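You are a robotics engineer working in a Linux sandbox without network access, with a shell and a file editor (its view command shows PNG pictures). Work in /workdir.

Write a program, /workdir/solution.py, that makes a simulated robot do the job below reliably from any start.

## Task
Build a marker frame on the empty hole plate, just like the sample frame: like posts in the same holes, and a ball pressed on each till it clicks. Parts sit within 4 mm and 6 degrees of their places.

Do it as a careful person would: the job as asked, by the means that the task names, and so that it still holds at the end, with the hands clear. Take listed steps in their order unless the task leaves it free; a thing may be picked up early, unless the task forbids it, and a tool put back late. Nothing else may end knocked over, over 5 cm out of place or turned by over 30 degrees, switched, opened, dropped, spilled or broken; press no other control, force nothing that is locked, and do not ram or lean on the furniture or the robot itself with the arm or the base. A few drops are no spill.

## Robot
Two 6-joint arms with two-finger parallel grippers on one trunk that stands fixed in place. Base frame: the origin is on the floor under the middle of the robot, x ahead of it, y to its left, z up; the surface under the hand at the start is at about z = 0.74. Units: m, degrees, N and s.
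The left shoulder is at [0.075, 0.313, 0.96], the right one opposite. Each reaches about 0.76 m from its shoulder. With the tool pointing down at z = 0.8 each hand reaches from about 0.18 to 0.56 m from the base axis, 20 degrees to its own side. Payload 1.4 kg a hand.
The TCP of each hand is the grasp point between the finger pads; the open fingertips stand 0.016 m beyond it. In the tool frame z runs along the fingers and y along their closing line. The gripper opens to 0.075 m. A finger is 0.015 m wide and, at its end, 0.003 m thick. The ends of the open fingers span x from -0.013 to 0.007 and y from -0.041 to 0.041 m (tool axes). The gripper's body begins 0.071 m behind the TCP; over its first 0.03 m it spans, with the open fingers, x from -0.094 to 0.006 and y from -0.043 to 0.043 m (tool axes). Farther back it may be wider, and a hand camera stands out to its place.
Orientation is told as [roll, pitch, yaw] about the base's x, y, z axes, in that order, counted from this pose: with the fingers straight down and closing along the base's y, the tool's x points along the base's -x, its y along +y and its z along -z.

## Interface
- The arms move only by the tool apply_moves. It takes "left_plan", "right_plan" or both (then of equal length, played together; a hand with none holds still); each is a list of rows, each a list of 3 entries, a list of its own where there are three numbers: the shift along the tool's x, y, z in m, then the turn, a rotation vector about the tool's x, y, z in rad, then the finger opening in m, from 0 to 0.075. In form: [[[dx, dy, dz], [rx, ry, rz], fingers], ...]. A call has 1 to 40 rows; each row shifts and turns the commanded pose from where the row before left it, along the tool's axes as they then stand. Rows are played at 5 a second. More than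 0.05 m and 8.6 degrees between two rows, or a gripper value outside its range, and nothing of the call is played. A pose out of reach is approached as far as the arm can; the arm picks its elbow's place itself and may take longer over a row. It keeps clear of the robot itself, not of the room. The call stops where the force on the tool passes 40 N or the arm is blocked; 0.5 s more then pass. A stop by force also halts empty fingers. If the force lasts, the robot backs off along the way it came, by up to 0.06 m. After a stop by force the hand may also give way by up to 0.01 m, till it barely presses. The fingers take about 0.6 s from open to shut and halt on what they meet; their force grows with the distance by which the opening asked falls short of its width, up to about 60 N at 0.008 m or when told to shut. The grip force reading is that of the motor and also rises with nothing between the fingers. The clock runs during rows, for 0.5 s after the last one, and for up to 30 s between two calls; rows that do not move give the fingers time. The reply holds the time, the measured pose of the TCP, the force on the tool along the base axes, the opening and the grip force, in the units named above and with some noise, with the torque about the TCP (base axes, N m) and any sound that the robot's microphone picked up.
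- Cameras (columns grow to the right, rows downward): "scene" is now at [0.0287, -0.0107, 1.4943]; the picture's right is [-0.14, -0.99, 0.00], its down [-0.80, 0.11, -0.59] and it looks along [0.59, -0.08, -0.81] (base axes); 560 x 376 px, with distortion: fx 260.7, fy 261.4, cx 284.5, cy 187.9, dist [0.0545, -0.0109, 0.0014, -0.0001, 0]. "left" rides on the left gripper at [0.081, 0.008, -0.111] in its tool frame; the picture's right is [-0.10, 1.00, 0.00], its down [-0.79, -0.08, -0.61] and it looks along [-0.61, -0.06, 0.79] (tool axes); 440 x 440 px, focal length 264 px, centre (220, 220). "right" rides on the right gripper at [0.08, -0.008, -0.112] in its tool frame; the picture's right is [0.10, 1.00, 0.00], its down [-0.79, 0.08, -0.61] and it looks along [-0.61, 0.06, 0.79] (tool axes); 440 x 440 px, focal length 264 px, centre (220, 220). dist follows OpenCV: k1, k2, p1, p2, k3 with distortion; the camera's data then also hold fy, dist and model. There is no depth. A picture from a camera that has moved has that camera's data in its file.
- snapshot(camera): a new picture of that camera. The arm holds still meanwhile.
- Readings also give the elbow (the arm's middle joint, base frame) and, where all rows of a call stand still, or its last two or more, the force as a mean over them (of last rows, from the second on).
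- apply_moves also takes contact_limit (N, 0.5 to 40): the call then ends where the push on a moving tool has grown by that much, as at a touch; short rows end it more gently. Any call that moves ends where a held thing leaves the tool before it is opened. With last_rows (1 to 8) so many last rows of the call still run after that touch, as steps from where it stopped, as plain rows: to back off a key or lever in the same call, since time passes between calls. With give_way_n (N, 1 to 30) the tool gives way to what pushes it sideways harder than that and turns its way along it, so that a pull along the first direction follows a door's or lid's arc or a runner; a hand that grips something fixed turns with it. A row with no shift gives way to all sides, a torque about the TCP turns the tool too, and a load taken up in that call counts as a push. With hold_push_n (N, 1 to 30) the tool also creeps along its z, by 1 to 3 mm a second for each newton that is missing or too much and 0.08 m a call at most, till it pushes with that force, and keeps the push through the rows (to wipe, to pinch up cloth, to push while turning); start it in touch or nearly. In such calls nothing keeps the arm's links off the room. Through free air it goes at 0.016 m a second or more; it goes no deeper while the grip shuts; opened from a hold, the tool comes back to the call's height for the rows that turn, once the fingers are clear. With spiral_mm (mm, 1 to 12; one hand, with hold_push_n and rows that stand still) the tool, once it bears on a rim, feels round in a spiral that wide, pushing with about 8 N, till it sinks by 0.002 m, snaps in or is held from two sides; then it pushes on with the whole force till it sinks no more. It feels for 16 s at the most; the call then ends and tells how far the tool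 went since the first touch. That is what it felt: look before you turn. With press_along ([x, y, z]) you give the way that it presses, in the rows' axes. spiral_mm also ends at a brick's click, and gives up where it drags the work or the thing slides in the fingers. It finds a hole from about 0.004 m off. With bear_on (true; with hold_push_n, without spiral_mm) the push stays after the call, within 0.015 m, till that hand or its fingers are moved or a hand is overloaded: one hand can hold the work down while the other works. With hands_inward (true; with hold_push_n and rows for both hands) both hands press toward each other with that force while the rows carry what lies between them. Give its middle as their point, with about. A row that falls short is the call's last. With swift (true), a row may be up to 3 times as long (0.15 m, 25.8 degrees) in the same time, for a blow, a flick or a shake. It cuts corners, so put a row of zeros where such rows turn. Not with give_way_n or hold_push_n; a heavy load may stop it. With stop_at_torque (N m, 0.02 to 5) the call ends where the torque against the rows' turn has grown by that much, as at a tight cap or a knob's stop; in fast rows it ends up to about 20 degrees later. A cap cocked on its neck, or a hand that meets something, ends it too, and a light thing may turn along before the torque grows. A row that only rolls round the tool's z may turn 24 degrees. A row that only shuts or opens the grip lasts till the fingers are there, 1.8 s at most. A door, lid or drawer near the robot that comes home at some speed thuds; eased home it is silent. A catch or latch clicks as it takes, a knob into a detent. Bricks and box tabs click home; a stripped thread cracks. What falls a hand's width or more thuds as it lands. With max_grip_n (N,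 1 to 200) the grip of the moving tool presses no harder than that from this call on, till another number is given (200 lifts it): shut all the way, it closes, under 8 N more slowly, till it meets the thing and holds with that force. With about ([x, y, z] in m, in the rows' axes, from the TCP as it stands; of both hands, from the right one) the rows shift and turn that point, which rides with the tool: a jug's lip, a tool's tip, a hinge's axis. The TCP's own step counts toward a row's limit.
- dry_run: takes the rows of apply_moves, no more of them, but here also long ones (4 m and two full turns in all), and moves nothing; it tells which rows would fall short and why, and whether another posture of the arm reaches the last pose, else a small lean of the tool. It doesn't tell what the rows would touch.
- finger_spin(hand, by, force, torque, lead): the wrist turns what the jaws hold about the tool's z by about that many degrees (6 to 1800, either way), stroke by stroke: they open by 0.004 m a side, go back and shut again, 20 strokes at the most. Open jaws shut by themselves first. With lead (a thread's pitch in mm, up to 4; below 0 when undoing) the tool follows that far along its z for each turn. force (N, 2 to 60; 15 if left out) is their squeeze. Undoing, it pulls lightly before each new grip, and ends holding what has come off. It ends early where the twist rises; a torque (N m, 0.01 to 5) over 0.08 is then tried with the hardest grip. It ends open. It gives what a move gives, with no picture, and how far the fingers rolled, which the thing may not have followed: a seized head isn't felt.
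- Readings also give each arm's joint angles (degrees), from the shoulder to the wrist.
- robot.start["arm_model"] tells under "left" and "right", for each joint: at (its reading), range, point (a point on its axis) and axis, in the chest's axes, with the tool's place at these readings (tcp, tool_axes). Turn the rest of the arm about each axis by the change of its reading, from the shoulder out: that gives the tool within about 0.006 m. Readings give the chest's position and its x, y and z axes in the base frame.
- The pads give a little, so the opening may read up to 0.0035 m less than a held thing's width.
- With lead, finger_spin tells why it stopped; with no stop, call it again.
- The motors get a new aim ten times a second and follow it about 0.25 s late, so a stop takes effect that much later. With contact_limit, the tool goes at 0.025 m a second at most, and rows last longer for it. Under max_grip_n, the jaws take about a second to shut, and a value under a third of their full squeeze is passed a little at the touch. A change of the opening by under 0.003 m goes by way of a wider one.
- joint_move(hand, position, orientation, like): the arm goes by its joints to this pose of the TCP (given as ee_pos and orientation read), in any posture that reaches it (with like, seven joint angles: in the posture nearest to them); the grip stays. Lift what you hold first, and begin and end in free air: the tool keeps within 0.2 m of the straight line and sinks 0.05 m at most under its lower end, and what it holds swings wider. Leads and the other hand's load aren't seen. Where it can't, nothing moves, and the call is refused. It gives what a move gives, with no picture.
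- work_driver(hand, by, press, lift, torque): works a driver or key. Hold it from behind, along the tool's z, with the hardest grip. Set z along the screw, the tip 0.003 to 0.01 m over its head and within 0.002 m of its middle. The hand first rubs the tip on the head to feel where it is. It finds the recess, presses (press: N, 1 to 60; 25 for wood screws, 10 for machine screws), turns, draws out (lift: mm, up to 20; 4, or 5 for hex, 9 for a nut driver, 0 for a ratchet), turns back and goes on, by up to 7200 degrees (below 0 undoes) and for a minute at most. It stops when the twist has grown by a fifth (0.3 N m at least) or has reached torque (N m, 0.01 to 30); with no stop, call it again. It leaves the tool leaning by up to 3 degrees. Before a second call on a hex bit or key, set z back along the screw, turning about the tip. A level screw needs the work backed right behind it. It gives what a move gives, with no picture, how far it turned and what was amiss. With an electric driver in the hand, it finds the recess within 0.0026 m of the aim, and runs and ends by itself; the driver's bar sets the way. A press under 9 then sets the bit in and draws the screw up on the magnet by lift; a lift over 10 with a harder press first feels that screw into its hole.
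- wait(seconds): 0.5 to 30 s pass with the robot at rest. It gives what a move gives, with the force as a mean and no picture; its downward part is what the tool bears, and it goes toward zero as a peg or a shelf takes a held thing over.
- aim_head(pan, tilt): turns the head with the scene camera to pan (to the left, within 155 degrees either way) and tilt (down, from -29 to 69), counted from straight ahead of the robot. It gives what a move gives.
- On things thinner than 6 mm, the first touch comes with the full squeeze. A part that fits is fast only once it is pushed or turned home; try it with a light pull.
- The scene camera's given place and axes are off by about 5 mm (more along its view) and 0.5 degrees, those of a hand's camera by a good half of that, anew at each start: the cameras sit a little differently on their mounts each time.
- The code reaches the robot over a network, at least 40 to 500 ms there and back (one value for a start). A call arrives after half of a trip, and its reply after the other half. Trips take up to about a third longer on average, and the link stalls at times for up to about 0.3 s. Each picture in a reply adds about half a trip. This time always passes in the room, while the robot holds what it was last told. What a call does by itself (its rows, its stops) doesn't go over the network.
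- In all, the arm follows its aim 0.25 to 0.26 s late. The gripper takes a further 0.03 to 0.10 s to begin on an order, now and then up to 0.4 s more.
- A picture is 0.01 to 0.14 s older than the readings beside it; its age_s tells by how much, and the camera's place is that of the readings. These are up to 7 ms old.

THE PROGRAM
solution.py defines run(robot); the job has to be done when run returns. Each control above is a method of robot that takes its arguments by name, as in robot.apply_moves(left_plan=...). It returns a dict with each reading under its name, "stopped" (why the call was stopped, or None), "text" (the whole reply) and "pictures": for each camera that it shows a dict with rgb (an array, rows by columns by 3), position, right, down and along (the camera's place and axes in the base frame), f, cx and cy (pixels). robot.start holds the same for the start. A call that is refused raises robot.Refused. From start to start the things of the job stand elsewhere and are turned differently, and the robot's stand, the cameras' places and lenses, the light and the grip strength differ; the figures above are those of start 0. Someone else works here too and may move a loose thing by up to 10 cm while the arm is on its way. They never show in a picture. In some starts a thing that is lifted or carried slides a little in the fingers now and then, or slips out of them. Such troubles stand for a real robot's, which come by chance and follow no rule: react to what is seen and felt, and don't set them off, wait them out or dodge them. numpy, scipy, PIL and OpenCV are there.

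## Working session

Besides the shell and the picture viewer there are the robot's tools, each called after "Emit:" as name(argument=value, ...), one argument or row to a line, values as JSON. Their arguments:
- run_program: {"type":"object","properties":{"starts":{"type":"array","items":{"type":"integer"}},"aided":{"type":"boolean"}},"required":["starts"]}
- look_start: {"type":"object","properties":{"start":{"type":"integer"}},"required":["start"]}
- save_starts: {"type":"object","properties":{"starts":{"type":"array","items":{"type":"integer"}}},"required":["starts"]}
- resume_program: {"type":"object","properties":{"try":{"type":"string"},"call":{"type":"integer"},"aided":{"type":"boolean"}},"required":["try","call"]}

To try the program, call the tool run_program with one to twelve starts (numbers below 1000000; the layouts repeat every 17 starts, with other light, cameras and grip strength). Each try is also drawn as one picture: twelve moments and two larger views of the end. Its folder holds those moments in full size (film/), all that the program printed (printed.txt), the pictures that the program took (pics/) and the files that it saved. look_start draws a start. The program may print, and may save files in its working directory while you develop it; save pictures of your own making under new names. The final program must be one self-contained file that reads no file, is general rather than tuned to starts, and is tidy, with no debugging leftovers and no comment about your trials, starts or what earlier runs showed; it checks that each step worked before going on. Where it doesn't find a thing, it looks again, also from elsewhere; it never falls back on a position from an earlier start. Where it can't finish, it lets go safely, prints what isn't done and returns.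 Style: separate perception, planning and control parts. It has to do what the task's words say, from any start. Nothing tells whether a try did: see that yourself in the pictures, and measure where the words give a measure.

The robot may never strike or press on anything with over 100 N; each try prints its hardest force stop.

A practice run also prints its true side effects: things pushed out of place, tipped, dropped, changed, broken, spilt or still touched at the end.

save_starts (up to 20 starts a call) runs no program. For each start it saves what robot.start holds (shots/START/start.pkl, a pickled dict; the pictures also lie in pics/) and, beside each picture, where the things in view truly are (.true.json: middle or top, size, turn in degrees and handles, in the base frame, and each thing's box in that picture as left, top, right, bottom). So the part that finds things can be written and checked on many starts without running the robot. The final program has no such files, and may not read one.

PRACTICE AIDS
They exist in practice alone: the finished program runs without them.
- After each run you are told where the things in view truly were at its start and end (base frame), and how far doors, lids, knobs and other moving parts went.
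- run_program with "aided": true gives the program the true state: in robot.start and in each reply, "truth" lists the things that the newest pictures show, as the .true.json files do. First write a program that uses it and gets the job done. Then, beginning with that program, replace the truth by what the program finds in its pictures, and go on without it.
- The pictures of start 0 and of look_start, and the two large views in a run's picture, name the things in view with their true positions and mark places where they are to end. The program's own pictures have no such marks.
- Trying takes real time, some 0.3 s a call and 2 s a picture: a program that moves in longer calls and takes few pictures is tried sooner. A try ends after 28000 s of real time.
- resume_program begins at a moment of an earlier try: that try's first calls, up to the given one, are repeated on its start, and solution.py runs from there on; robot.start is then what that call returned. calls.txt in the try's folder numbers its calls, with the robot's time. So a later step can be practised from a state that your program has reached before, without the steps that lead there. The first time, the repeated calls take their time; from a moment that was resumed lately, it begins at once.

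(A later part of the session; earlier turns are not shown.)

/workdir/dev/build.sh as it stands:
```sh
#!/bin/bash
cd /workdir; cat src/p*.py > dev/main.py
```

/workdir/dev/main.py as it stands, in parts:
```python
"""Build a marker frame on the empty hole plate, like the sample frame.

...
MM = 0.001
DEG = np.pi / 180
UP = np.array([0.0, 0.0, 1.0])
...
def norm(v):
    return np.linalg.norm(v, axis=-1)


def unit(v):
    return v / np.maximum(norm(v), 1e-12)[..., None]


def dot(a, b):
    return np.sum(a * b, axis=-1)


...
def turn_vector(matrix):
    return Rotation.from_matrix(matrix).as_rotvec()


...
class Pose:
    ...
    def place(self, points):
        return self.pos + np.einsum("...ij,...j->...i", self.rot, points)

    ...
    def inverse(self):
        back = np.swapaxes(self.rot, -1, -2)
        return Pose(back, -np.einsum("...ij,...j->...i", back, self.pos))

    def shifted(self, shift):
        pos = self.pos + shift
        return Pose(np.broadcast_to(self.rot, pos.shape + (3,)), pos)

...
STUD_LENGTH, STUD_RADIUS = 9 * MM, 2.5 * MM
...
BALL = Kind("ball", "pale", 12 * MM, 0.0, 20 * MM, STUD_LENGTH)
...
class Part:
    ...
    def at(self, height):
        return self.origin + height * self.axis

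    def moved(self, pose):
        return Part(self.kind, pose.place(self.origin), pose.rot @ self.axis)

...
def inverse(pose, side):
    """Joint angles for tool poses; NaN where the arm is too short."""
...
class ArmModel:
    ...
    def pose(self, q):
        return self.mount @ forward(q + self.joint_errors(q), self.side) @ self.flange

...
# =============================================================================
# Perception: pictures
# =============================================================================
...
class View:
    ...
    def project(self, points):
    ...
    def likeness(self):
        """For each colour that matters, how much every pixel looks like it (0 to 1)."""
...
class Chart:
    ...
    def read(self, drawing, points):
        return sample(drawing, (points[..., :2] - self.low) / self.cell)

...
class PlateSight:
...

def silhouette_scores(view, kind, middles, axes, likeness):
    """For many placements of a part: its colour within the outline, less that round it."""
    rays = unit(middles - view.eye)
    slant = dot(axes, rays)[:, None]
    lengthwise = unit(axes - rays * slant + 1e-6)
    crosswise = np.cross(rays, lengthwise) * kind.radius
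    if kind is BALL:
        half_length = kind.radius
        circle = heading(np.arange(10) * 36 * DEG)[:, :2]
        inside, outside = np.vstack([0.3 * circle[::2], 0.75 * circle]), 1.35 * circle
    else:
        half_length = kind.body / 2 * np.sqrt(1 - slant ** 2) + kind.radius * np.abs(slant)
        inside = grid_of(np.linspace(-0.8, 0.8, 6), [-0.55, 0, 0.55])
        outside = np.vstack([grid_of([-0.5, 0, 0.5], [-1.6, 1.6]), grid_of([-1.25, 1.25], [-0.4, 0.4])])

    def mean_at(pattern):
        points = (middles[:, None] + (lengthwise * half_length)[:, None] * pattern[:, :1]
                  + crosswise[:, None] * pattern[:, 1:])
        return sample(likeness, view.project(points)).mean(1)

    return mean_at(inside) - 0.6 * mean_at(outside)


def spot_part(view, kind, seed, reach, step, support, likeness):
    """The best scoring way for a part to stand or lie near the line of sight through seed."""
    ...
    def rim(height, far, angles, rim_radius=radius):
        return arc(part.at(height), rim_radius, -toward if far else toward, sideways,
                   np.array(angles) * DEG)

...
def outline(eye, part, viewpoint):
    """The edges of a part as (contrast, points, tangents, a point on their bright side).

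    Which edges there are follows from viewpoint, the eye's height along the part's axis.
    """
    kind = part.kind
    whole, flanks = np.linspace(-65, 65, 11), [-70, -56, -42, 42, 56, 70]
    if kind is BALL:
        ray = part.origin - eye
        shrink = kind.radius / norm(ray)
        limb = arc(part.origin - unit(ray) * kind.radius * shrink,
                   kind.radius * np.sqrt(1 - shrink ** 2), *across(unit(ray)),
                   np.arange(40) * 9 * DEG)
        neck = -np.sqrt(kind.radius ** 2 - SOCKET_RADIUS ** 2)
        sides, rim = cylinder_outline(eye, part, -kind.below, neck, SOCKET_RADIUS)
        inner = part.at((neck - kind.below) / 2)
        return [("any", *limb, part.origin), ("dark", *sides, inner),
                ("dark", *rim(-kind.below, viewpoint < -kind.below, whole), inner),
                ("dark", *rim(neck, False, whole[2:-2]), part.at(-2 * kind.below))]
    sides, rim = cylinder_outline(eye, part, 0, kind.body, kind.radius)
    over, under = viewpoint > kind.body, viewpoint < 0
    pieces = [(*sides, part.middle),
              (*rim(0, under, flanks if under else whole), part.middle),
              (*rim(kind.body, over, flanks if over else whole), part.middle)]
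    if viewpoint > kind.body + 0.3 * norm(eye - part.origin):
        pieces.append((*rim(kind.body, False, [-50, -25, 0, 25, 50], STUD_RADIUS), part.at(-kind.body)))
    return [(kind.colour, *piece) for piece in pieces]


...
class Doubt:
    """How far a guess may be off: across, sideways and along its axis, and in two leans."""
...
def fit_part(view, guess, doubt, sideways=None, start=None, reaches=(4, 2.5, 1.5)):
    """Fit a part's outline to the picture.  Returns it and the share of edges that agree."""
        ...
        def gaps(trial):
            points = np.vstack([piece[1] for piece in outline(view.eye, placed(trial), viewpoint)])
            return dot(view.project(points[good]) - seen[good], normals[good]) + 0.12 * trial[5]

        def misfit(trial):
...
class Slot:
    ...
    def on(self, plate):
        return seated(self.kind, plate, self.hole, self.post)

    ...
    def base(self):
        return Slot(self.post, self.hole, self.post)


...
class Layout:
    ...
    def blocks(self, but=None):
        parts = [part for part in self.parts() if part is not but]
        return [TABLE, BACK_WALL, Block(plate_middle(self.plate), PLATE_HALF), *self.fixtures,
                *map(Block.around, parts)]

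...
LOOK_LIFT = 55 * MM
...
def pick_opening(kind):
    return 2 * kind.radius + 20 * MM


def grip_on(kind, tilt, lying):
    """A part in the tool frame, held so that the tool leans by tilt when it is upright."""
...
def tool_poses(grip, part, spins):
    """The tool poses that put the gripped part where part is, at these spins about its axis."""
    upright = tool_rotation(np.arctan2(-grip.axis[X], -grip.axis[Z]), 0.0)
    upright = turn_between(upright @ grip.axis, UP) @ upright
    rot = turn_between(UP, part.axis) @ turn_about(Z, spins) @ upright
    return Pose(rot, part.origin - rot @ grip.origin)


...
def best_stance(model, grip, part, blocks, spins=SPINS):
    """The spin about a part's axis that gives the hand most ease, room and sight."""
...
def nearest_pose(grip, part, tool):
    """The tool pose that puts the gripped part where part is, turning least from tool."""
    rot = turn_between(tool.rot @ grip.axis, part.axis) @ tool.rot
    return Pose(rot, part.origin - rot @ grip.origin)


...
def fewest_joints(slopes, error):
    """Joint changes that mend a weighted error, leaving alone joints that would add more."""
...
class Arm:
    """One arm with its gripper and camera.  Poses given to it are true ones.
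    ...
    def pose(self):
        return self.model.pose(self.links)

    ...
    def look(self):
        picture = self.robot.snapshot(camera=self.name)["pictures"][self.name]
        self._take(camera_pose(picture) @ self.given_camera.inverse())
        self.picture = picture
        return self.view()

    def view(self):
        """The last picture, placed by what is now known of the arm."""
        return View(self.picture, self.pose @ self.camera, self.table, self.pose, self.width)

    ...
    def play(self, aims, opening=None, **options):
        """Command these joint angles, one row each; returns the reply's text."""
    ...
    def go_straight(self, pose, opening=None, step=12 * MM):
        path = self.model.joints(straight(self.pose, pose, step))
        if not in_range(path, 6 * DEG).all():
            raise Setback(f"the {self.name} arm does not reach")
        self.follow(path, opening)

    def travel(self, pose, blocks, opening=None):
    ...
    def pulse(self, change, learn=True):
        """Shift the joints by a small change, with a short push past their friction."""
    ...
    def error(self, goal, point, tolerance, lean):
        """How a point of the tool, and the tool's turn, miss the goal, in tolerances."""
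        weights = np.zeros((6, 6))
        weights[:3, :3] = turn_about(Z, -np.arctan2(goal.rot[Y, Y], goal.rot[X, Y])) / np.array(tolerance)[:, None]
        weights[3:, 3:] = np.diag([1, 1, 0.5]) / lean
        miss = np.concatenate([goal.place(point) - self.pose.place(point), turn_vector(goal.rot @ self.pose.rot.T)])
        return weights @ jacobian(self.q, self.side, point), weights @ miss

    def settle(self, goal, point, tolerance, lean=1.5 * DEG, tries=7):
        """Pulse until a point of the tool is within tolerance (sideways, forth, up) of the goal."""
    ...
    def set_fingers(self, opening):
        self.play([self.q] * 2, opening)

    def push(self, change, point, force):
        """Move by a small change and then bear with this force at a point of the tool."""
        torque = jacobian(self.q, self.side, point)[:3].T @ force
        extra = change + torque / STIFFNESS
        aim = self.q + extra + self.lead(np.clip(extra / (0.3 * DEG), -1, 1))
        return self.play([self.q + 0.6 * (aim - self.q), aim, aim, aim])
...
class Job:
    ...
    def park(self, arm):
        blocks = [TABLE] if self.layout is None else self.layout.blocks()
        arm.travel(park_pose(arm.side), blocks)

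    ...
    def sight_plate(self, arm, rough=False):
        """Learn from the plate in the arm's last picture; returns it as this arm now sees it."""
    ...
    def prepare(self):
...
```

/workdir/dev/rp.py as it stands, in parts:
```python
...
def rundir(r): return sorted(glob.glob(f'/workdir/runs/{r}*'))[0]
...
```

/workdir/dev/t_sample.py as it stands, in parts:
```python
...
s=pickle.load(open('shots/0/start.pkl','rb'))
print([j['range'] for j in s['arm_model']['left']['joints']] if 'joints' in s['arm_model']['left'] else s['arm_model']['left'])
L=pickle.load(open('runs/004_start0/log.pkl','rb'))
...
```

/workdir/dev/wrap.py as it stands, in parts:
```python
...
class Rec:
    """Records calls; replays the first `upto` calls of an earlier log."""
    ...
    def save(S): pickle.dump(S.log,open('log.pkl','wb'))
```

View /workdir/dev/v/m.png

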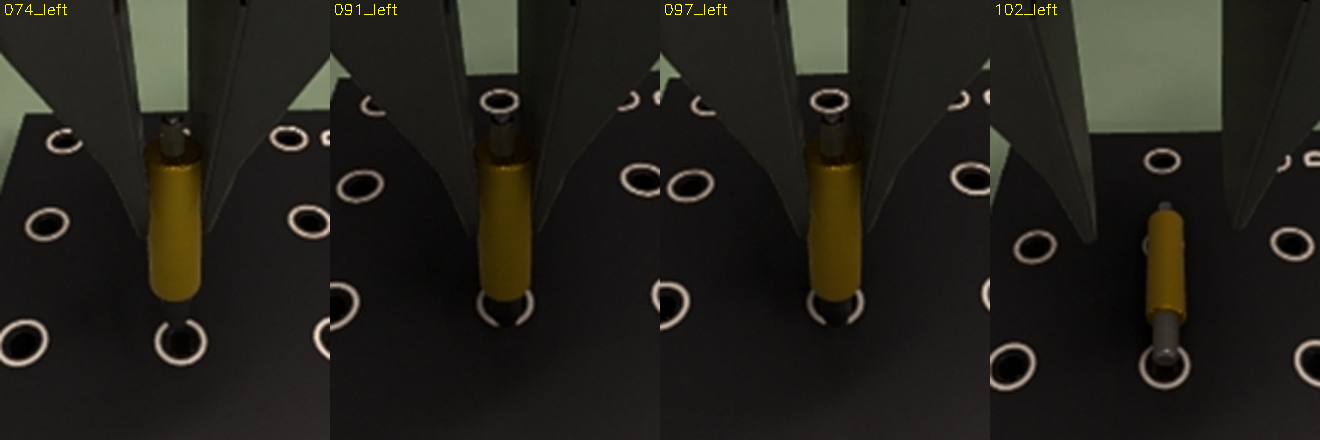

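```bash
cd /workdir; python3 - <<'E'
s=open('src/p2_see.py').read()
s=s.replace('''              (*rim(0, under, flanks if under else whole), part.middle),
              (*rim(kind.body, over, flanks if over else whole), part.middle)]
    if viewpoint > kind.body + 0.3 * norm(eye - part.origin):
        pieces.append((*rim(kind.body, False, [-50, -25, 0, 25, 50], STUD_RADIUS), part.at(-kind.body)))
''','''              (*rim(BEVEL, under, flanks if under else whole), part.middle),
              (*rim(kind.body - BEVEL, over, flanks if over else whole), part.middle)]
''')
s=s.replace('''            return dot(view.project(points[good]) - seen[good], normals[good]) + 0.12 * trial[5]
''','''            fringe = 0.15 * trial[5] if guess.kind is BALL else COLOUR_FRINGE + 0.3 * trial[5]
            return dot(view.project(points[good]) - seen[good], normals[good]) - fringe
''')
s=s.replace('''def silhouette_scores(''','''BEVEL = 0.4 * MM        # how much its rounded rims shorten a post's outline
COLOUR_FRINGE = 0.7     # pixels by which colour fades out inside an outline


def silhouette_scores(''')
open('src/p2_see.py','w').write(s)
E
cat > dev/exp1.py <<'E'
from main import *
from wrap import *
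np.set_printoptions(precision=2,suppress=True,linewidth=200)
def state(arm,tag,goal=None,point=np.zeros(3)):
    r=arm.reply
    e='' if goal is None else f'err {(arm.pose.place(point)-goal.place(point))*1000} rot {turn_vector(arm.pose.rot@goal.rot.T)/DEG}'
    extra={k:v for k,v in r.items() if not k.startswith(('left','right','chest','head')) and k not in('t','text','pictures','truth','arm_model') and v}
    print(f'[{arm.robot.n}] {tag} F={arm.force} w={arm.width*1000:.1f} {e} {extra or ""}')
def show(p): return f'{p.kind.name} {p.origin*1000} ax {p.axis}'
def pick(job,arm,part,grip):
    st=best_stance(arm.model,grip,part,job.layout.blocks(part));print('stance',st.cost,st.spin/DEG)
    goal=tool_poses(grip,part,st.spin)
    arm.travel(goal.shifted(LOOK_LIFT*UP),job.layout.blocks(),opening=pick_opening(part.kind)+6*MM)
    v=arm.look();sc,p=spot_part(v,part.kind,part.middle,14*MM,0.7*MM,job.layout.support,v.likeness[part.kind.colour])
    D=Doubt((4*MM,4*MM,0.05*MM),(0.1*DEG,0.1*DEG));D2=Doubt((6*MM,6*MM,6*MM),(0.1*DEG,0.1*DEG))
    def see(v,p):
        p2,ag=fit_part(v,p,D);print('seen',ag,show(p2),'free z',fit_part(v,p2,D2)[0].origin[Z]*1000);return Part(p.kind,np.r_[p2.origin[:2],p.origin[Z]])
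    p=see(v,p);goal=nearest_pose(grip,p,goal)
    arm.go_straight(goal.shifted(1*MM*UP),step=12*MM);state(arm,'at',goal)
    for k in range(3):
        p=see(arm.look(),p);goal=nearest_pose(grip,p,goal)
        if np.abs(arm.error(goal,np.zeros(3),(0.9*MM,1.5*MM,1.2*MM),1.5*DEG)[1]).max()<1:break
        ok=arm.settle(goal,np.zeros(3),(0.7*MM,1.2*MM,1*MM));state(arm,f'settled {ok}',goal)
    held0=p.moved(arm.pose.inverse());print('before',show(held0))
    arm.set_fingers(0.0);state(arm,'shut',goal)
    arm.held=Part(p.kind,held0.origin*[1,0,1],unit(held0.axis*[1,0,1]))
    g=goal.shifted(22*MM*UP);arm.go_straight(g,step=5*MM);state(arm,'lift',g)
    job.layout=replace(job.layout,loose=tuple(q for q in job.layout.loose if q is not part))
H=Doubt((1*MM,1*MM,0.05*MM),(0.1*DEG,0.1*DEG))
def aim(job,arm,slot,first=False):
    arm.look();pl=job.sight_plate(arm);v=arm.view()
    h,ag=fit_part(v,arm.held.moved(arm.pose),H,arm.pose.rot[:,Y]);print('   held',ag,show(h.moved(arm.pose.inverse())))
    if first:arm.held=h.moved(arm.pose.inverse())
    if slot.kind is BALL:
        p,ag=fit_part(v,slot.base.on(pl),Doubt((1*MM,1*MM,0.05*MM),(2*DEG,2*DEG)));print('   post',ag,show(p.moved(pl.inverse())))
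    return nearest_pose(arm.held,slot.on(pl),arm.pose)
def hover(job,arm,slot,off=np.zeros(3),far=True):
    k=slot.kind
    if far:
        target=slot.on(job.layout.plate);st=best_stance(arm.model,arm.held,target,job.layout.blocks());print('stance',st.cost,st.spin/DEG)
        goal=tool_poses(arm.held,target,st.spin)
        arm.travel(goal.shifted((k.stroke+20*MM)*UP),job.layout.blocks())
        goal=aim(job,arm,slot,True);arm.go_straight(goal.shifted(off+(k.stroke+4*MM)*UP),step=6*MM)
    for i in range(3):
        goal=aim(job,arm,slot);g=goal.shifted(off+(k.stroke+2.5*MM)*UP);state(arm,'seen',g,arm.held.tip)
        if np.abs(arm.error(g,arm.held.tip,(0.5*MM,0.5*MM,1.5*MM),1.5*DEG)[1]).max()<1:break
        ok=arm.settle(g,arm.held.tip,(0.4*MM,0.4*MM,1.2*MM))
    return goal
def sink(job,arm,slot,goal,off=np.zeros(3),n=5):
    tip=arm.held.tip
    for i in range(n):
        left=(arm.pose.place(tip)-goal.place(tip))[Z]
        if left<1*MM:break
        g=goal.shifted(off+max(left-4.5*MM,0)*UP)
        arm.pulse(fewest_joints(*arm.error(g,tip,(0.4*MM,0.4*MM,1.5*MM),1.5*DEG)),learn=False);state(arm,'pulse',goal,tip)
    goal=aim(job,arm,slot);state(arm,'SUNK',goal,tip);return goal
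def press(job,arm,slot,goal,forces=(3,10,18)):
    tip=arm.held.tip
    for F in forces:
        arm.push(np.zeros(6),tip,-F*UP);state(arm,f'push {F}',goal,tip)
    arm.play([arm.q]*2);state(arm,'relax',goal,tip)
    goal=aim(job,arm,slot);state(arm,'PRESSED',goal,tip);return goal
def leave(job,arm,slot,goal):
    arm.set_fingers(pick_opening(slot.kind));arm.held=None
    arm.go_straight(goal.shifted(45*MM*UP));arm.look();pl=job.sight_plate(arm)
    p,ag=fit_part(arm.view(),slot.on(pl),Doubt((1*MM,1*MM,4*MM),(2*DEG,2*DEG)));print('result',ag,show(p.moved(pl.inverse())))
    job.layout=replace(job.layout,filled=job.layout.filled|{slot})
    print([t for t in arm.robot.truth if t['name'].endswith(slot.kind.name) and norm(np.array(t['centre'][:2])-goal.pos[:2])<0.03 or t['name']=='hole plate'])
def main(R):
    job=Job(R);job.prepare()
    L,Rr=job.arms
    for hole in (5,8,0):
        slot=[s for s in job.slots if s.hole==hole and s.kind is not BALL][0]
        part=min([p for p in job.layout.loose if p.kind is slot.kind],key=lambda p:p.origin[0])
        pick(job,L,part,grip_on(part.kind,15*DEG,False))
        goal=sink(job,L,slot,hover(job,L,slot))
        goal=press(job,L,slot,goal)
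        leave(job,L,slot,goal)
    job.park(L)
    slot=[s for s in job.slots if s.hole==0 and s.kind is BALL][0]
    part=min([p for p in job.layout.loose if p.kind is BALL],key=lambda p:norm(p.origin[:2]-[0.43,-0.17]))
    pick(job,Rr,part,grip_on(BALL,15*DEG,False))
    goal=sink(job,Rr,slot,hover(job,Rr,slot),n=4)
    goal=press(job,Rr,slot,goal,(3,8,14,20,28));leave(job,Rr,slot,goal)
    print(L.breakaway/DEG,Rr.breakaway/DEG)
E
cat > solution.py <<'E'
import sys; sys.path.insert(0,'/workdir/dev')
import exp1,wrap
def run(robot):
    R=wrap.Rec(robot,'/workdir/runs/010_start0',41)
    try: exp1.main(R)
    finally: R.save()
E
dev/build.sh; sed -n 39,43p runs/010_start0/calls.txt
```

```text
39 69.2 s snapshot
40 75.9 s apply_moves
41 75.9 s snapshot
42 84.0 s apply_moves
43 84.0 s snapshot
```

Emit:
resume_program(
  try="010_start0",
  call=41,
  aided=true,
)

```text
start 0: the program ran to its end; ended at 285 s after 167 calls; force stops 0; side effects: none; picture: runs/011_start0/film.png
truly, at the start (base frame, m): hole plate middle [0.501, 0.048, 0.75], turned -36.0 degrees; short post middle [0.348, 0.238, 0.765], turned -143.0 degrees; short post middle [0.47, 0.349, 0.765], turned -22.0 degrees; medium post middle [0.473, 0.251, 0.779], turned -87.0 degrees; medium post middle [0.521, 0.295, 0.779], turned -87.0 degrees; long post middle [0.525, 0.211, 0.788], turned -87.0 degrees; long post middle [0.523, 0.253, 0.788], turned -87.0 degrees; marker ball middle [0.408, -0.104, 0.756], turned 20.0 degrees; marker ball middle [0.518, -0.107, 0.756], turned -175.0 degrees; marker ball middle [0.636, -0.2, 0.756], turned 129.0 degrees; marker ball middle [0.409, -0.27, 0.756], turned -151.0 degrees; marker ball middle [0.532, -0.297, 0.756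], turned -126.0 degrees; marker ball middle [0.431, -0.174, 0.756], turned -30.0 degrees; post holder middle [0.498, 0.252, 0.75], turned -87.0 degrees; ball holder middle [0.525, -0.19, 0.748], turned -90.0 degrees
truly, at the end (base frame, m): hole plate middle [0.501, 0.048, 0.75], turned -36.0 degrees; short post middle [0.416, 0.052, 0.77], turned -160.0 degrees; short post middle [0.47, 0.349, 0.765], turned -22.0 degrees; medium post middle [0.486, 0.064, 0.779], turned -106.0 degrees; medium post middle [0.521, 0.295, 0.779], turned -87.0 degrees; long post middle [0.475, 0.134, 0.788], turned -46.0 degrees; long post middle [0.523, 0.253, 0.788], turned -87.0 degrees; marker ball middle [0.408, -0.104, 0.756], turned 20.0 degrees; marker ball middle [0.518, -0.107, 0.756], turned -175.0 degrees; marker ball middle [0.409, -0.27, 0.756], turned -151.0 degrees; marker ball middle [0.532, -0.297, 0.756], turned -126.0 degrees; marker ball middle [0.425, 0.061, 0.804], turned -15.0 degrees; post holder middle [0.498, 0.252, 0.75], turned -87.0 degrees; ball holder middle [0.525, -0.19, 0.748], turned -90.0 degrees; sample frame middle [0.783, 0.123, 0.797], turned -74.0 degrees
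4   0.22 -0.  ] 
   plate 9 [0.05 0.46 0.04] [0.04 0.1  0.03]
   held 0.8928571428571429 ball [-1.02 -0.08  4.88] ax [-0.25  0.   -0.97]
   post 0.9354838709677419 short post [-75.03 -50.38   0.  ] ax [0.   0.01 1.  ]
[191] seen F=[-0.3 -0.5 -0.3] w=22.5 err [-0.83 -1.34 -1.3 ] rot [ 0.28  0.17 -0.  ] 
[193] pulse F=[-0.3 -0.5  5.3] w=22.5 err [ 2.62  2.43 10.57] rot [ 1.07 -0.42 -0.61] 
[194] pulse F=[1.1 1.4 3.5] w=22.5 err [ 2.33  2.18 10.22] rot [ 1.02 -0.36 -0.63] 
[195] pulse F=[0.7 0.4 3.8] w=22.5 err [ 2.54  2.39 10.49] rot [ 1.06 -0.4  -0.64] 
[196] pulse F=[-0.7  1.3  2.7] w=22.5 err [ 2.34  2.2  10.24] rot [ 1.02 -0.36 -0.64] 
   plate 9 [-0.29 -0.32 -0.12] [-0.07  0.12  0.05]
   held 0.8064516129032258 ball [-1.02 -0.12  4.88] ax [-0.25  0.   -0.97]
   post 1.0 short post [-75.   -50.56   0.  ] ax [-0.    0.03  1.  ]
[197] SUNK F=[-0.7  1.3  2.7] w=22.5 err [1.43 1.71 9.2 ] rot [ 0.95 -0.22 -0.  ] 
[198] push 3 F=[1.5 1.6 7.9] w=22.5 err [2.08 2.34 9.93] rot [ 1.04 -0.31  0.  ] 
[199] push 8 F=[ 1.9  1.4 14.9] w=22.5 err [1.16 1.14 8.48] rot [ 0.8  -0.16 -0.02] 
[200] push 14 F=[-0.2  0.4 16.8] w=22.5 err [1.47 0.42 8.23] rot [ 0.61 -0.27 -0.08] 
[201] push 20 F=[-1.1 -0.6 22.8] w=22.5 err [ 1.15 -0.35  7.28] rot [ 0.43 -0.21 -0.1 ] 
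[202] push 28 F=[0.2 0.5 5.8] w=22.5 err [ 3.37  2.12 10.07] rot [ 0.9  -0.61 -0.08] {'stopped': 'stopped in row 5 (right hand): the arm was blocked; the commanded pose is now the measured one', 'stops so far': 1, 'stopped in row 5 (right hand)': 'the arm was blocked; the commanded pose is now the measured one'}
[204] relax F=[0.  0.2 1. ] w=22.5 err [ 3.53  3.2  10.86] rot [ 1.15 -0.59 -0.04] {'stops so far': 1}
   plate 9 [0.4  0.03 0.3 ] [-0.04  0.05  0.02]
   held 0.7575757575757576 ball [-1.07 -0.1   4.89] ax [-0.25  0.   -0.97]
   post 1.0 short post [-75.03 -50.5    0.  ] ax [0.   0.04 1.  ]
[205] PRESSED F=[0.  0.2 1. ] w=22.5 err [2.01 1.99 9.21] rot [ 0.97 -0.37 -0.  ] {'stops so far': 1}
   plate 10 [-0.15  0.06  0.36] [-0.04  0.14  0.01]
result 0.175 ball [-74.62 -51.82  47.84] ax [0. 0. 1.]
[{'name': 'hole plate', 'centre': [0.501, 0.048, 0.75], 'size': [0.204, 0.154, 0.02], 'yaw': -36.0, 'tilt': 0, 'foot_top_z': [0.74, 0.76]}, {'name': 'marker ball', 'centre': [0.425, 0.061, 0.804], 'size': [0.024, 0.024, 0.032], 'yaw': -15.0, 'tilt': 52, 'foot_top_z': [0.781, 0.827]}]
[[0.68 2.88 1.28 0.97 1.46 0.81]
 [0.68 1.74 1.18 1.74 1.46 0.77]] [[0.68 2.28 1.24 2.44 1.46 0.79]
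 [0.68 2.61 1.18 1.7  1.46 0.73]]
```

```bash
cd /workdir; sed -n 17,175p runs/011_start0/printed.txt | grep -v '^   plate' | cut -c1-200 | sed 's/\([0-9]\.[0-9][0-9]\)[0-9]\{5,\}/\1/g; s/ ax \[.*\] free/ free/; s/  */ /g'
```

```text
seen 1.0 medium post [474.79 254.7 760. ] free z 759.19
[44] at F=[ 0.4 -0.3 1.3] w=39.1 err [-1.09 1.06 0.43] rot [-0.02 0.05 -0.05] 
seen 1.0 medium post [474.29 254.79 760. ] free z 759.73
before medium post [ 7.69 -0.77 36.91] ax [-0.26 -0. -0.97]
[46] shut F=[ 0.5 -0.1 0.4] w=11.3 err [0.05 0.82 0.38] rot [-0.07 -0.13 -0.04] 
[47] lift F=[-0.9 0. -2.2] w=11.3 err [-0.21 0.78 -2.56] rot [ 0. 0.6 -0.04] 
stance 0.00 330.0
 held 1.0 medium post [ 8.36 0.05 36.74] ax [-0.26 0. -0.97]
 held 1.0 medium post [ 8.14 0.07 36.79] ax [-0.26 0. -0.97]
[51] seen F=[ 0.4 -0.5 1.1] w=11.3 err [-0.62 0.95 -1.58] rot [0.1 0.2 0. ] 
 held 1.0 medium post [ 8.12 0.08 36.8 ] ax [-0.26 0. -0.97]
[53] seen F=[ 1. -0.6 0.1] w=11.3 err [-0.8 0.1 -1.71] rot [-0.09 0.27 0. ] 
 held 1.0 medium post [ 8.12 0.1 36.8 ] ax [-0.26 0. -0.97]
[59] seen F=[1.2 0.6 0. ] w=11.3 err [-0.39 0.2 -0.97] rot [-0.07 -0.02 0. ] 
[60] pulse F=[-1. 1.4 0.6] w=11.3 err [ 1.58 -0.85 15.72] rot [-0.21 -0.27 -0. ] 
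[61] pulse F=[ 0.7 0.1 -0.2] w=11.3 err [ 0.55 -0.27 13.49] rot [-0.06 -0.01 0. ] 
[62] pulse F=[-0.2 0.3 0.3] w=11.3 err [ 0.2 -0.07 12.69] rot [-0.05 0.02 0. ] 
[63] pulse F=[ 1.2 -0.2 -0.2] w=11.3 err [-0.2 0.22 9.08] rot [ 0.04 0.16 -0.03] 
[64] pulse F=[ 0.5 0. -0.1] w=11.3 err [0.04 0.03 6.59] rot [0.06 0.25 0.05] 
 held 0.94 medium post [ 8.3 0.01 36.75] ax [-0.26 0. -0.97]
[65] SUNK F=[ 0.5 0. -0.1] w=11.3 err [-0.65 0.19 5.85] rot [ 0.1 0.28 -0. ] 
[66] push 3 F=[ 1.2 -0.6 0.8] w=11.3 err [-1.33 0.6 2.96] rot [0.22 0.52 0. ] 
[67] push 10 F=[ 2.2 -1.1 13. ] w=11.3 err [-1.94 1.64 -1.68] rot [0.44 0.62 0.04] 
[68] push 18 F=[ 0.4 -1.7 20.7] w=11.3 err [-2.67 2.15 -3.61] rot [ 0.61 0.87 -0.04] 
[69] relax F=[-1.6 0. 4. ] w=11.3 err [-0.5 0.87 -0.26] rot [0.33 0.39 0.02] 
 held 0.94 medium post [ 8.23 0.03 36.77] ax [-0.26 0. -0.97]
[70] PRESSED F=[-1.6 0. 4. ] w=11.3 err [-0.7 0.54 0.33] rot [ 0.24 0.31 -0. ] 
result 1.0 medium post [-25.57 -0.01 0.74] ax [-0.01 -0. 1. ]
[{'name': 'hole plate', 'centre': [0.501, 0.048, 0.75], 'size': [0.204, 0.154, 0.02], 'yaw': -36.0, 'tilt': 0, 'foot_top_z': [0.74, 0.76]}, {'name': 'medium post', 'centre': [0.486, 0.064, 0.779], 'si
stance 0.45 300.0
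seen 1.0 long post [528.83 215.69 760. ] free z 758.40
[76] at F=[-0.3 -0.1 0.8] w=39.3 err [-0.09 0.18 1.62] rot [-0.06 0. -0.09] 
seen 0.76 long post [528.86 216.22 760. ] free z 757.40
before long post [15. 0.21 55.25] ax [-0.26 0. -0.97]
[78] shut F=[-0.8 -0.3 -0.1] w=11.5 err [ 0.71 -0.86 1.92] rot [-0.09 -0.19 -0.08] 
[79] lift F=[ 0.3 -0.1 -1.1] w=11.5 err [-2.22 -0.45 -2.78] rot [ 0.02 0.41 -0.1 ] 
stance 0.00 340.0
 held 1.0 long post [15.67 -0.09 55.07] ax [-0.26 0. -0.97]
 held 0.95 long post [15.61 -0.07 55.08] ax [-0.26 0. -0.97]
[83] seen F=[0.6 0.3 0.2] w=11.5 err [-0.45 1.34 1.02] rot [ 0.15 -0.01 -0. ] 
 held 1.0 long post [15.65 -0.04 55.07] ax [-0.26 0. -0.97]
[88] seen F=[ 0.4 -0.8 -0.7] w=11.5 err [-1.12 0.34 -0.85] rot [-0.07 0.15 -0. ] 
 held 1.0 long post [15.09 -0.02 55.22] ax [-0.26 0. -0.97]
[96] seen F=[-0.2 -0.3 0.5] w=11.5 err [ 5.19 -2.69 12.86] rot [-0.89 -1.81 -0. ] 
[104] pulse F=[-0.5 -0.2 -0.5] w=11.5 err [-0.59 0.22 12.01] rot [-0.15 -0.03 -0.11] 
[105] pulse F=[ 1.7 -0.5 -0.4] w=11.5 err [-0.41 0.19 8.15] rot [-0.08 0.15 -0.11] 
[106] pulse F=[ 0.9 0.9 -0.9] w=11.5 err [-0.49 0.13 2.11] rot [ 0.03 0.43 -0.12] 
[107] pulse F=[-0.4 -0.9 0.3] w=11.5 err [-0.39 -0.13 1.82] rot [ 0.03 0.43 -0.15] 
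[108] pulse F=[ 1. -0.6 3. ] w=11.5 err [-0.6 0.13 1.18] rot [ 0.09 0.42 -0.39] 
 held 0.86 long post [13.65 -0.16 55.61] ax [-0.26 0. -0.97]
[109] SUNK F=[ 1. -0.6 3. ] w=11.5 err [-1.24 0.54 -0.08] rot [ 0.18 0.53 -0. ] 
[110] push 3 F=[1.5 0.6 5.9] w=11.5 err [-1.56 0.77 -0.6 ] rot [ 0.22 0.59 -0.08] 
[111] push 10 F=[ 2.2 -1.6 13.9] w=11.5 err [-1.83 1.2 -1.63] rot [ 0.4 0.66 -0.12] 
[112] push 18 F=[ 0.5 0. 21.3] w=11.5 err [-3.01 1.72 -3.38] rot [ 0.51 0.92 -0.14] 
[113] relax F=[-0.4 0.2 4.4] w=11.5 err [-0.69 0.78 -0.32] rot [ 0.34 0.48 -0.15] 
 held 0.86 long post [13.57 -0.18 55.63] ax [-0.26 0. -0.97]
[114] PRESSED F=[-0.4 0.2 4.4] w=11.5 err [-1.31 0.61 -0.1 ] rot [0.26 0.48 0. ] 
result 0.87 long post [-75.23 50.03 2.44] ax [-0.03 -0. 1. ]
[{'name': 'hole plate', 'centre': [0.501, 0.048, 0.75], 'size': [0.204, 0.154, 0.02], 'yaw': -36.0, 'tilt': 0, 'foot_top_z': [0.74, 0.76]}, {'name': 'long post', 'centre': [0.475, 0.134, 0.788], 'size
stance 0.00 350.0
seen 1.0 short post [349.07 240.28 755. ] free z 754.77
[120] at F=[-0.5 -0.8 1.5] w=38.6 err [-2.05 0.93 -1.09] rot [ 0.02 0.02 -0.17] 
seen 1.0 short post [349.58 240.47 755. ] free z 755.60
[128] settled False F=[-0.8 0.3 1.3] w=38.6 err [ 3.49 -1.11 5.89] rot [-0.45 -1.36 0.6 ] 
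seen 1.0 short post [348.49 240.89 755. ] free z 754.87
[136] settled False F=[ 0.9 -0.2 -0.7] w=38.6 err [-4.83 1. -4.41] rot [0.38 1.35 0.47] 
seen 1.0 short post [351.38 240.13 755. ] free z 756.41
[144] settled False F=[0. 0.1 0.9] w=38.6 err [ 3.94 -0.68 6.23] rot [-0.11 -1.37 -0.51] 
before short post [11.78 -0.12 28.23] ax [-0.28 0. -0.96]
[145] shut F=[-0.4 0. -0.2] w=11.1 err [ 3.99 -0.65 6.51] rot [-0.11 -1.43 -0.5 ] 
[146] lift F=[-0.4 -0.3 -1.2] w=11.1 err [ 2.26 -0.95 3.02] rot [-0.1 -0.5 0.13] 
stance 0.00 330.0
 held 0.95 short post [13.18 -0.04 27.82] ax [-0.28 0. -0.96]
 held 0.95 short post [13.15 -0.02 27.83] ax [-0.28 0. -0.96]
[150] seen F=[-0.2 0.4 0.5] w=11.1 err [ 2.77 -0.36 4.19] rot [-0.03 -0.46 -0. ] 
 held 1.0 short post [13.15 -0.08 27.83] ax [-0.28 0. -0.96]
[153] seen F=[-0.4 0.9 0.7] w=11.1 err [-0.68 0.67 -1.23] rot [ 0.25 0.41 -0. ] 
 held 1.0 short post [13.14 -0.07 27.83] ax [-0.28 0. -0.96]
[155] seen F=[ 1.1 -0.2 0.2] w=11.1 err [-0.84 0.12 -1.11] rot [ 0.14 0.45 -0. ] 
[157] pulse F=[ 1.4 -1. -0.4] w=11.1 err [ 0.01 0.08 13.74] rot [ 0.26 0.44 -0.37] 
[158] pulse F=[ 0. 0.1 -0.6] w=11.1 err [0.01 0.14 9.1 ] rot [ 0.37 0.6 -0.37] 
[159] pulse F=[ 1.1 -0.3 0.2] w=11.1 err [ 0.19 -0.08 6.73] rot [ 0.4 0.69 -0.26] 
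[160] pulse F=[0. 0.3 0.3] w=11.1 err [0.07 0. 3.57] rot [ 0.44 0.78 -0.27] 
[161] pulse F=[ 0.7 0. -0.1] w=11.1 err [ 0.25 -0.09 1.41] rot [ 0.5 0.87 -0.27] 
 held 0.72 short post [13.49 0.04 27.73] ax [-0.28 -0. -0.96]
[162] SUNK F=[ 0.7 0. -0.1] w=11.1 err [-0.52 0.22 0.93] rot [ 0.58 0.86 -0. ] 
[163] push 3 F=[ 1.9 -1.2 1.8] w=11.1 err [-0.45 0.29 0.64] rot [0.64 0.9 0.01] 
[164] push 10 F=[ 0.8 -1. 11.1] w=11.1 err [-1.62 1.17 -1.63] rot [ 0.91 0.98 -0.03] 
[165] push 18 F=[ 0.7 -0.5 21.1] w=11.1 err [-2.97 2.09 -3.15] rot [ 1.12 1.18 -0.09] 
[166] relax F=[-0.8 0.2 4.2] w=11.1 err [-0.21 0.15 -0.29] rot [ 0.81 0.73 -0.1 ] 
 held 0.95 short post [13.04 -0.04 27.86] ax [-0.28 -0. -0.96]
[167] PRESSED F=[-0.8 0.2 4.2] w=11.1 err [-0.57 0.4 0.01] rot [ 0.77 0.74 -0. ] 
result 1.0 short post [-75.55 -50.1 0.73] ax [ 0.01 -0. 1. ]
[{'name': 'hole plate', 'centre': [0.501, 0.048, 0.75], 'size': [0.204, 0.154, 0.02], 'yaw': -36.0, 'tilt': 0, 'foot_top_z': [0.74, 0.76]}, {'name': 'short post', 'centre': [0.417, 0.052, 0.77], 'size
stance 0.53 20.0
seen 0.82 ball [ 435.24 -170.11 760. ] free z 758.72
[174] at F=[0.6 0.4 0.8] w=49.9 err [-1.18 -0.88 1.16] rot [-0.13 0.36 0.18] 
seen 0.67 ball [ 435.43 -170.49 760. ] free z 760.92
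before ball [-2.01 -0.08 5.16] ax [-0.25 0. -0.97]
[176] shut F=[-0.2 -0.4 -0.5] w=22.5 err [-0.35 -0.07 0.92] rot [-0.07 0.18 0.18] 
[177] lift F=[-0.1 -0.1 -1.1] w=22.5 err [ 0.81 0.42 -0.2 ] rot [ 0.04 -0.15 0.18] 
stance 0.25 50.0
 held 0.82 ball [-1.02 -0.01 4.89] ax [-0.25 -0. -0.97]
 post 1.0 short post [-75.04 -50.41 0. ] ax [0. 0.02 1. ]
 held 0.85 ball [-1. -0.1 4.87] ax [-0.25 0. -0.97]
 post 0.87 short post [-74.98 -50.37 0. ] ax [-0. 0.01 1. ]
[181] seen F=[-0.1 -1.1 0.7] w=22.5 err [-1.42 -3.66 -0.91] rot [-0.27 0.24 0. ] 
 held 0.83 ball [-0.97 -0.07 4.86] ax [-0.25 0. -0.97]
 post 1.0 short post [-75.01 -50.51 -0. ] ax [0. 0.01 1. ]
[184] seen F=[-0.1 1.9 -0.2] w=22.5 err [-1.02 -0.73 -0.94] rot [ 0.4 0.22 -0. ] 
 held 0.89 ball [-1.02 -0.08 4.88] ax [-0.25 0. -0.97]
 post 0.93 short post [-75.03 -50.38 0. ] ax [0. 0.01 1. ]
[191] seen F=[-0.3 -0.5 -0.3] w=22.5 err [-0.83 -1.34 -1.3 ] rot [ 0.28 0.17 -0. ] 
[193] pulse F=[-0.3 -0.5 5.3] w=22.5 err [ 2.62 2.43 10.57] rot [ 1.07 -0.42 -0.61] 
[194] pulse F=[1.1 1.4 3.5] w=22.5 err [ 2.33 2.18 10.22] rot [ 1.02 -0.36 -0.63] 
[195] pulse F=[0.7 0.4 3.8] w=22.5 err [ 2.54 2.39 10.49] rot [ 1.06 -0.4 -0.64] 
[196] pulse F=[-0.7 1.3 2.7] w=22.5 err [ 2.34 2.2 10.24] rot [ 1.02 -0.36 -0.64] 
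 held 0.80 ball [-1.02 -0.12 4.88] ax [-0.25 0. -0.97]
 post 1.0 short post [-75. -50.56 0. ] ax [-0. 0.03 1. ]
[197] SUNK F=[-0.7 1.3 2.7] w=22.5 err [1.43 1.71 9.2 ] rot [ 0.95 -0.22 -0. ] 
[198] push 3 F=[1.5 1.6 7.9] w=22.5 err [2.08 2.34 9.93] rot [ 1.04 -0.31 0. ] 
[199] push 8 F=[ 1.9 1.4 14.9] w=22.5 err [1.16 1.14 8.48] rot [ 0.8 -0.16 -0.02] 
[200] push 14 F=[-0.2 0.4 16.8] w=22.5 err [1.47 0.42 8.23] rot [ 0.61 -0.27 -0.08] 
[201] push 20 F=[-1.1 -0.6 22.8] w=22.5 err [ 1.15 -0.35 7.28] rot [ 0.43 -0.21 -0.1 ] 
[202] push 28 F=[0.2 0.5 5.8] w=22.5 err [ 3.37 2.12 10.07] rot [ 0.9 -0.61 -0.08] {'stopped': 'stopped in row 5 (right hand): the arm was blocked; the commanded pose is now the measured one', 'stop
[204] relax F=[0. 0.2 1. ] w=22.5 err [ 3.53 3.2 10.86] rot [ 1.15 -0.59 -0.04] {'stops so far': 1}
 held 0.75 ball [-1.07 -0.1 4.89] ax [-0.25 0. -0.97]
 post 1.0 short post [-75.03 -50.5 0. ] ax [0. 0.04 1. ]
[205] PRESSED F=[0. 0.2 1. ] w=22.5 err [2.01 1.99 9.21] rot [ 0.97 -0.37 -0. ] {'stops so far': 1}
result 0.175 ball [-74.62 -51.82 47.84] ax [0. 0. 1.]
[{'name': 'hole plate', 'centre': [0.501, 0.048, 0.75], 'size': [0.204, 0.154, 0.02], 'yaw': -36.0, 'tilt': 0, 'foot_top_z': [0.74, 0.76]}, {'name': 'marker ball', 'centre': [0.425, 0.061, 0.804], 'si
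```

```bash
cd /workdir; cat > dev/r3.py <<'E'
from rp import *
import exp1,pickle
R=wrap.Rec(None,rundir(sys.argv[1]));lo,hi=map(int,sys.argv[2:4])
op=Arm.play;out=[]
def play(self,aims,*a,**k):
    q0=self.q;t0=self.reply['t'];r=op(self,aims,*a,**k);aims=np.array(aims)
    if np.allclose(aims[0],q0) and len(aims)>2 and lo<=R.n<=hi:
        out.append(f"{R.n} {self.name[0]} n{len(aims)}/{len(R.log[-1][1][self.name+'_plan'])} dt{self.reply['t']-t0:.1f} "+' | '.join(f'{p:5.2f} {w:5.2f} {m:5.2f}' for p,w,m in zip((aims[1]-q0)/DEG,(aims[-1]-q0)/DEG,(self.q-q0)/DEG)))
    return r
Arm.play=play
try:
    with contextlib.redirect_stdout(io.StringIO()): exp1.main(R)
except (wrap.End,Setback) as e:print(e)
print('push want moved for J1 J2 J4 J5 J6 J7');print('\n'.join(out).replace(' 0.00  0.00','    .     .'))
E
python3 dev/r3.py 011 84 196 | awk 'NR<=22 || (NR>28 && NR<44) || NR>56' | cut -c1-128
```

```text
push want moved for J1 J2 J4 J5 J6 J7
84 l n4/4 dt1.6     .     . -0.10 |  2.01  0.27  0.06 |     .     . -0.11 | -1.82 -0.24 -0.34 |     .     . -0.22 |  2.29  1.01 
85 l n3/3 dt1.1     .     .  0.04 |  2.57  0.28  0.01 |     .     . -0.05 |  2.59  0.28  0.53 |     .     . -0.01 |     .     . 
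86 l n3/3 dt1.2     .     . -0.01 |  2.85  0.27  0.03 |     .     .  0.00 | -2.43 -0.28 -0.31 |     .     .  0.00 | -1.89 -0.22 
87 l n3/3 dt1.1     .     . -0.00 |  3.15  0.27  0.05 |     .     .  0.19 |     .     . -0.05 |     .     . -0.05 |  1.75  0.31 
89 l n3/3 dt1.4     .     . -0.00 | -4.29 -0.19 -0.82 |     .     .  0.10 | -1.96 -0.14 -0.31 |     .     . -0.10 | -1.61 -0.22 
90 l n4/4 dt1.5     .     . -0.04 |  3.44  0.67  1.32 |     .     . -0.08 |  1.62  0.20 -0.14 |     .     .  0.01 | -1.25 -0.14 
91 l n4/4 dt1.4     .     . -0.07 | -4.12 -0.65 -1.72 |     .     . -0.01 |  1.85  0.35  0.33 |     .     . -0.06 |     .     . 
92 l n4/4 dt1.4     .     . -0.00 |  4.07  1.08  2.11 |     .     .  0.10 |  1.49  0.11 -0.61 |     .     .  0.06 |     .     . 
93 l n4/4 dt1.3     .     .  0.03 | -4.72 -1.04 -1.91 |     .     .  0.05 |  2.11  0.52  0.65 |     .     . -0.08 |  1.10  0.13 
94 l n4/4 dt1.3     .     . -0.12 |  3.55  0.73  1.73 |     .     . -0.13 |     .     . -0.37 |     .     .  0.00 | -1.62 -0.39 
95 l n4/4 dt1.4     .     .  0.02 | -4.42 -0.84 -2.54 |     .     .  0.14 |  1.84  0.34  0.18 |     .     . -0.03 |  1.40  0.32 
97 l n5/5 dt1.7     .     .  0.03 |  4.15  1.63  1.80 |  1.19  0.16  0.35 |     .     .  0.16 |     .     .  0.02 | -1.76 -0.69 
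98 l n3/3 dt1.2     .     . -0.13 | -4.19 -0.26 -0.43 |     .     .  0.09 | -2.61 -0.44 -0.66 |     .     . -0.07 |     .     . 
99 l n3/3 dt1.1     .     . -0.02 |  3.43  0.26  0.82 |     .     . -0.05 |  2.09  0.22 -0.08 |     .     . -0.03 |     .     . 
100 l n4/4 dt1.4     .     . -0.02 | -3.83 -0.61 -1.35 |     .     . -0.07 |  2.06  0.31  0.51 |     .     .  0.01 |  1.36  0.29
101 l n4/4 dt1.3     .     .  0.09 |  3.28  0.74  1.31 |     .     .  0.09 |     .     . -0.51 |     .     .  0.01 |  1.07  0.10
102 l n3/3 dt1.2     .     .  0.08 | -4.92 -0.59 -0.89 |     .     .  0.04 |  2.62  0.29  0.35 |     .     .  0.02 |     .     .
103 l n3/3 dt1.3     .     .  0.00 |  3.21  0.29  0.48 |     .     . -0.05 |     .     .  0.07 |     .     . -0.02 |     .     .
104 l n3/3 dt1.2     .     .  0.04 |  3.65  0.53  0.64 |     .     .  0.06 | -2.67 -0.56 -0.60 |     .     .  0.01 |     .     .
105 l n3/3 dt1.1     .     .  0.02 |  3.64  0.53  0.59 |     .     . -0.08 | -2.31 -0.44 -0.31 |     .     . -0.03 |     .     .
106 l n3/3 dt1.3     .     .  0.05 |  3.63  0.52  0.84 |     .     .  0.01 | -2.23 -0.42 -0.55 |     .     .  0.00 |     .     .
126 l n4/4 dt1.4     .     . -0.10 | -3.90 -1.02 -2.23 |     .     .  0.04 |     .     . -0.04 |     .     . -0.03 |  1.78  0.52
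127 l n4/4 dt1.3     .     .  0.07 |  3.46  1.21  2.19 |     .     . -0.01 |     .     .  0.02 |     .     .  0.00 |     .     .
128 l n4/4 dt1.4     .     .  0.20 | -3.90 -1.02 -2.31 |     .     . -0.01 |     .     . -0.00 |     .     .  0.14 |  1.11  0.08
130 l n4/4 dt1.5     .     .  0.00 |  3.55  1.27  1.94 |     .     . -0.04 |  1.96  0.23  0.43 |     .     . -0.12 | -2.39 -0.88
131 l n4/4 dt1.3     .     .  0.09 | -3.39 -0.68 -1.87 |     .     . -0.10 | -1.37 -0.31 -0.15 |     .     .  0.07 |  1.38  0.26
132 l n4/4 dt1.4     .     . -0.05 |  3.59  1.29  2.55 |     .     .  0.10 |     .     . -0.12 |  1.71  0.24  0.26 | -1.69 -0.43
133 l n4/4 dt1.4     .     . -0.06 | -4.40 -1.34 -2.60 |     .     . -0.05 |     .     .  0.03 |     .     . -0.06 |  1.47  0.32
134 l n4/4 dt1.4     .     . -0.15 |  3.61  1.30  2.30 |     .     .  0.03 |  1.83  0.15  0.30 |     .     .  0.03 | -1.61 -0.38
135 l n4/4 dt1.3     .     . -0.06 | -3.91 -1.02 -2.33 |     .     .  0.01 | -1.42 -0.34 -0.40 |     .     . -0.02 |  1.66  0.44
136 l n4/4 dt1.4     .     . -0.01 |  3.63  1.32  2.35 |     .     . -0.02 |  1.92  0.20  0.67 |     .     .  0.02 |  1.10  0.07
138 l n4/4 dt1.5     .     . -0.05 | -3.42 -0.70 -1.61 | -1.99 -0.53 -0.30 | -1.92 -0.67 -0.90 |     .     . -0.08 |  1.44  0.29
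139 l n4/4 dt1.4     .     .  0.01 |  2.92  0.86  1.75 |     .     . -0.10 | -1.02 -0.08  0.08 | -1.85 -0.33 -0.71 | -2.13 -0.72
140 l n4/4 dt1.3     .     .  0.05 | -3.70 -0.88 -2.12 |     .     .  0.08 |     .     . -0.15 |  2.07  0.47  0.46 |     .     .
141 l n4/4 dt1.4     .     .  0.13 |  3.49  1.22  2.45 |     .     . -0.03 |     .     .  0.08 |     .     . -0.00 | -1.12 -0.06
142 l n4/4 dt1.3     .     .  0.06 | -4.24 -1.23 -2.60 |     .     . -0.05 |     .     .  0.05 |     .     .  0.11 |     .     .
185 r n3/3 dt1.7     .     . -0.01 |     .     .  0.13 | -2.25 -0.23 -0.35 |     .     .  0.11 |     .     . -0.07 | -2.14 -0.30
186 r n3/3 dt1.1     .     .  0.01 |  2.43  0.16  0.11 |     .     . -0.15 |     .     .  0.14 |     .     .  0.05 | -1.83 -0.20
187 r n3/3 dt1.1     .     . -0.04 |  2.36  0.11 -0.09 |     .     .  0.18 |     .     . -0.09 |     .     . -0.05 |  1.91  0.22
188 r n3/3 dt1.2     .     . -0.01 |     .     .  0.09 |     .     . -0.19 | -2.18 -0.11  0.10 |     .     . -0.00 |     .     .
189 r n3/3 dt1.2     .     .  0.02 |  2.67  0.12 -0.10 |     .     .  0.23 |     .     . -0.14 |     .     .  0.06 |  1.72  0.17
190 r n3/3 dt1.1     .     . -0.03 |     .     .  0.09 |     .     . -0.19 | -2.49 -0.12  0.12 |     .     . -0.10 | -1.90 -0.26
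192 r n3/3 dt1.6     .     . -0.02 |     .     .  0.10 | -2.23 -0.28 -0.37 |     .     .  0.18 |     .     . -0.05 |  2.72  0.58
193 r n3/3 dt1.2     .     .  0.06 |  4.17  0.51  0.19 |     .     .  0.03 | -3.65 -0.40 -1.03 |     .     . -0.04 |     .     .
194 r n3/3 dt1.1     .     .  0.06 |  4.22  0.53 -0.03 |     .     .  0.07 |  3.30  0.53  0.05 |     .     .  0.11 |     .     .
195 r n3/3 dt1.2     .     .  0.01 |  4.29  0.55  0.02 |     .     . -0.06 |  2.92  0.40  0.04 |     .     .  0.00 |     .     .
196 r n3/3 dt1.1     .     .  0.07 |  4.25  0.54 -0.03 |     .     .  0.05 |  2.98  0.42 -0.02 |     .     . -0.01 |     .     .
```

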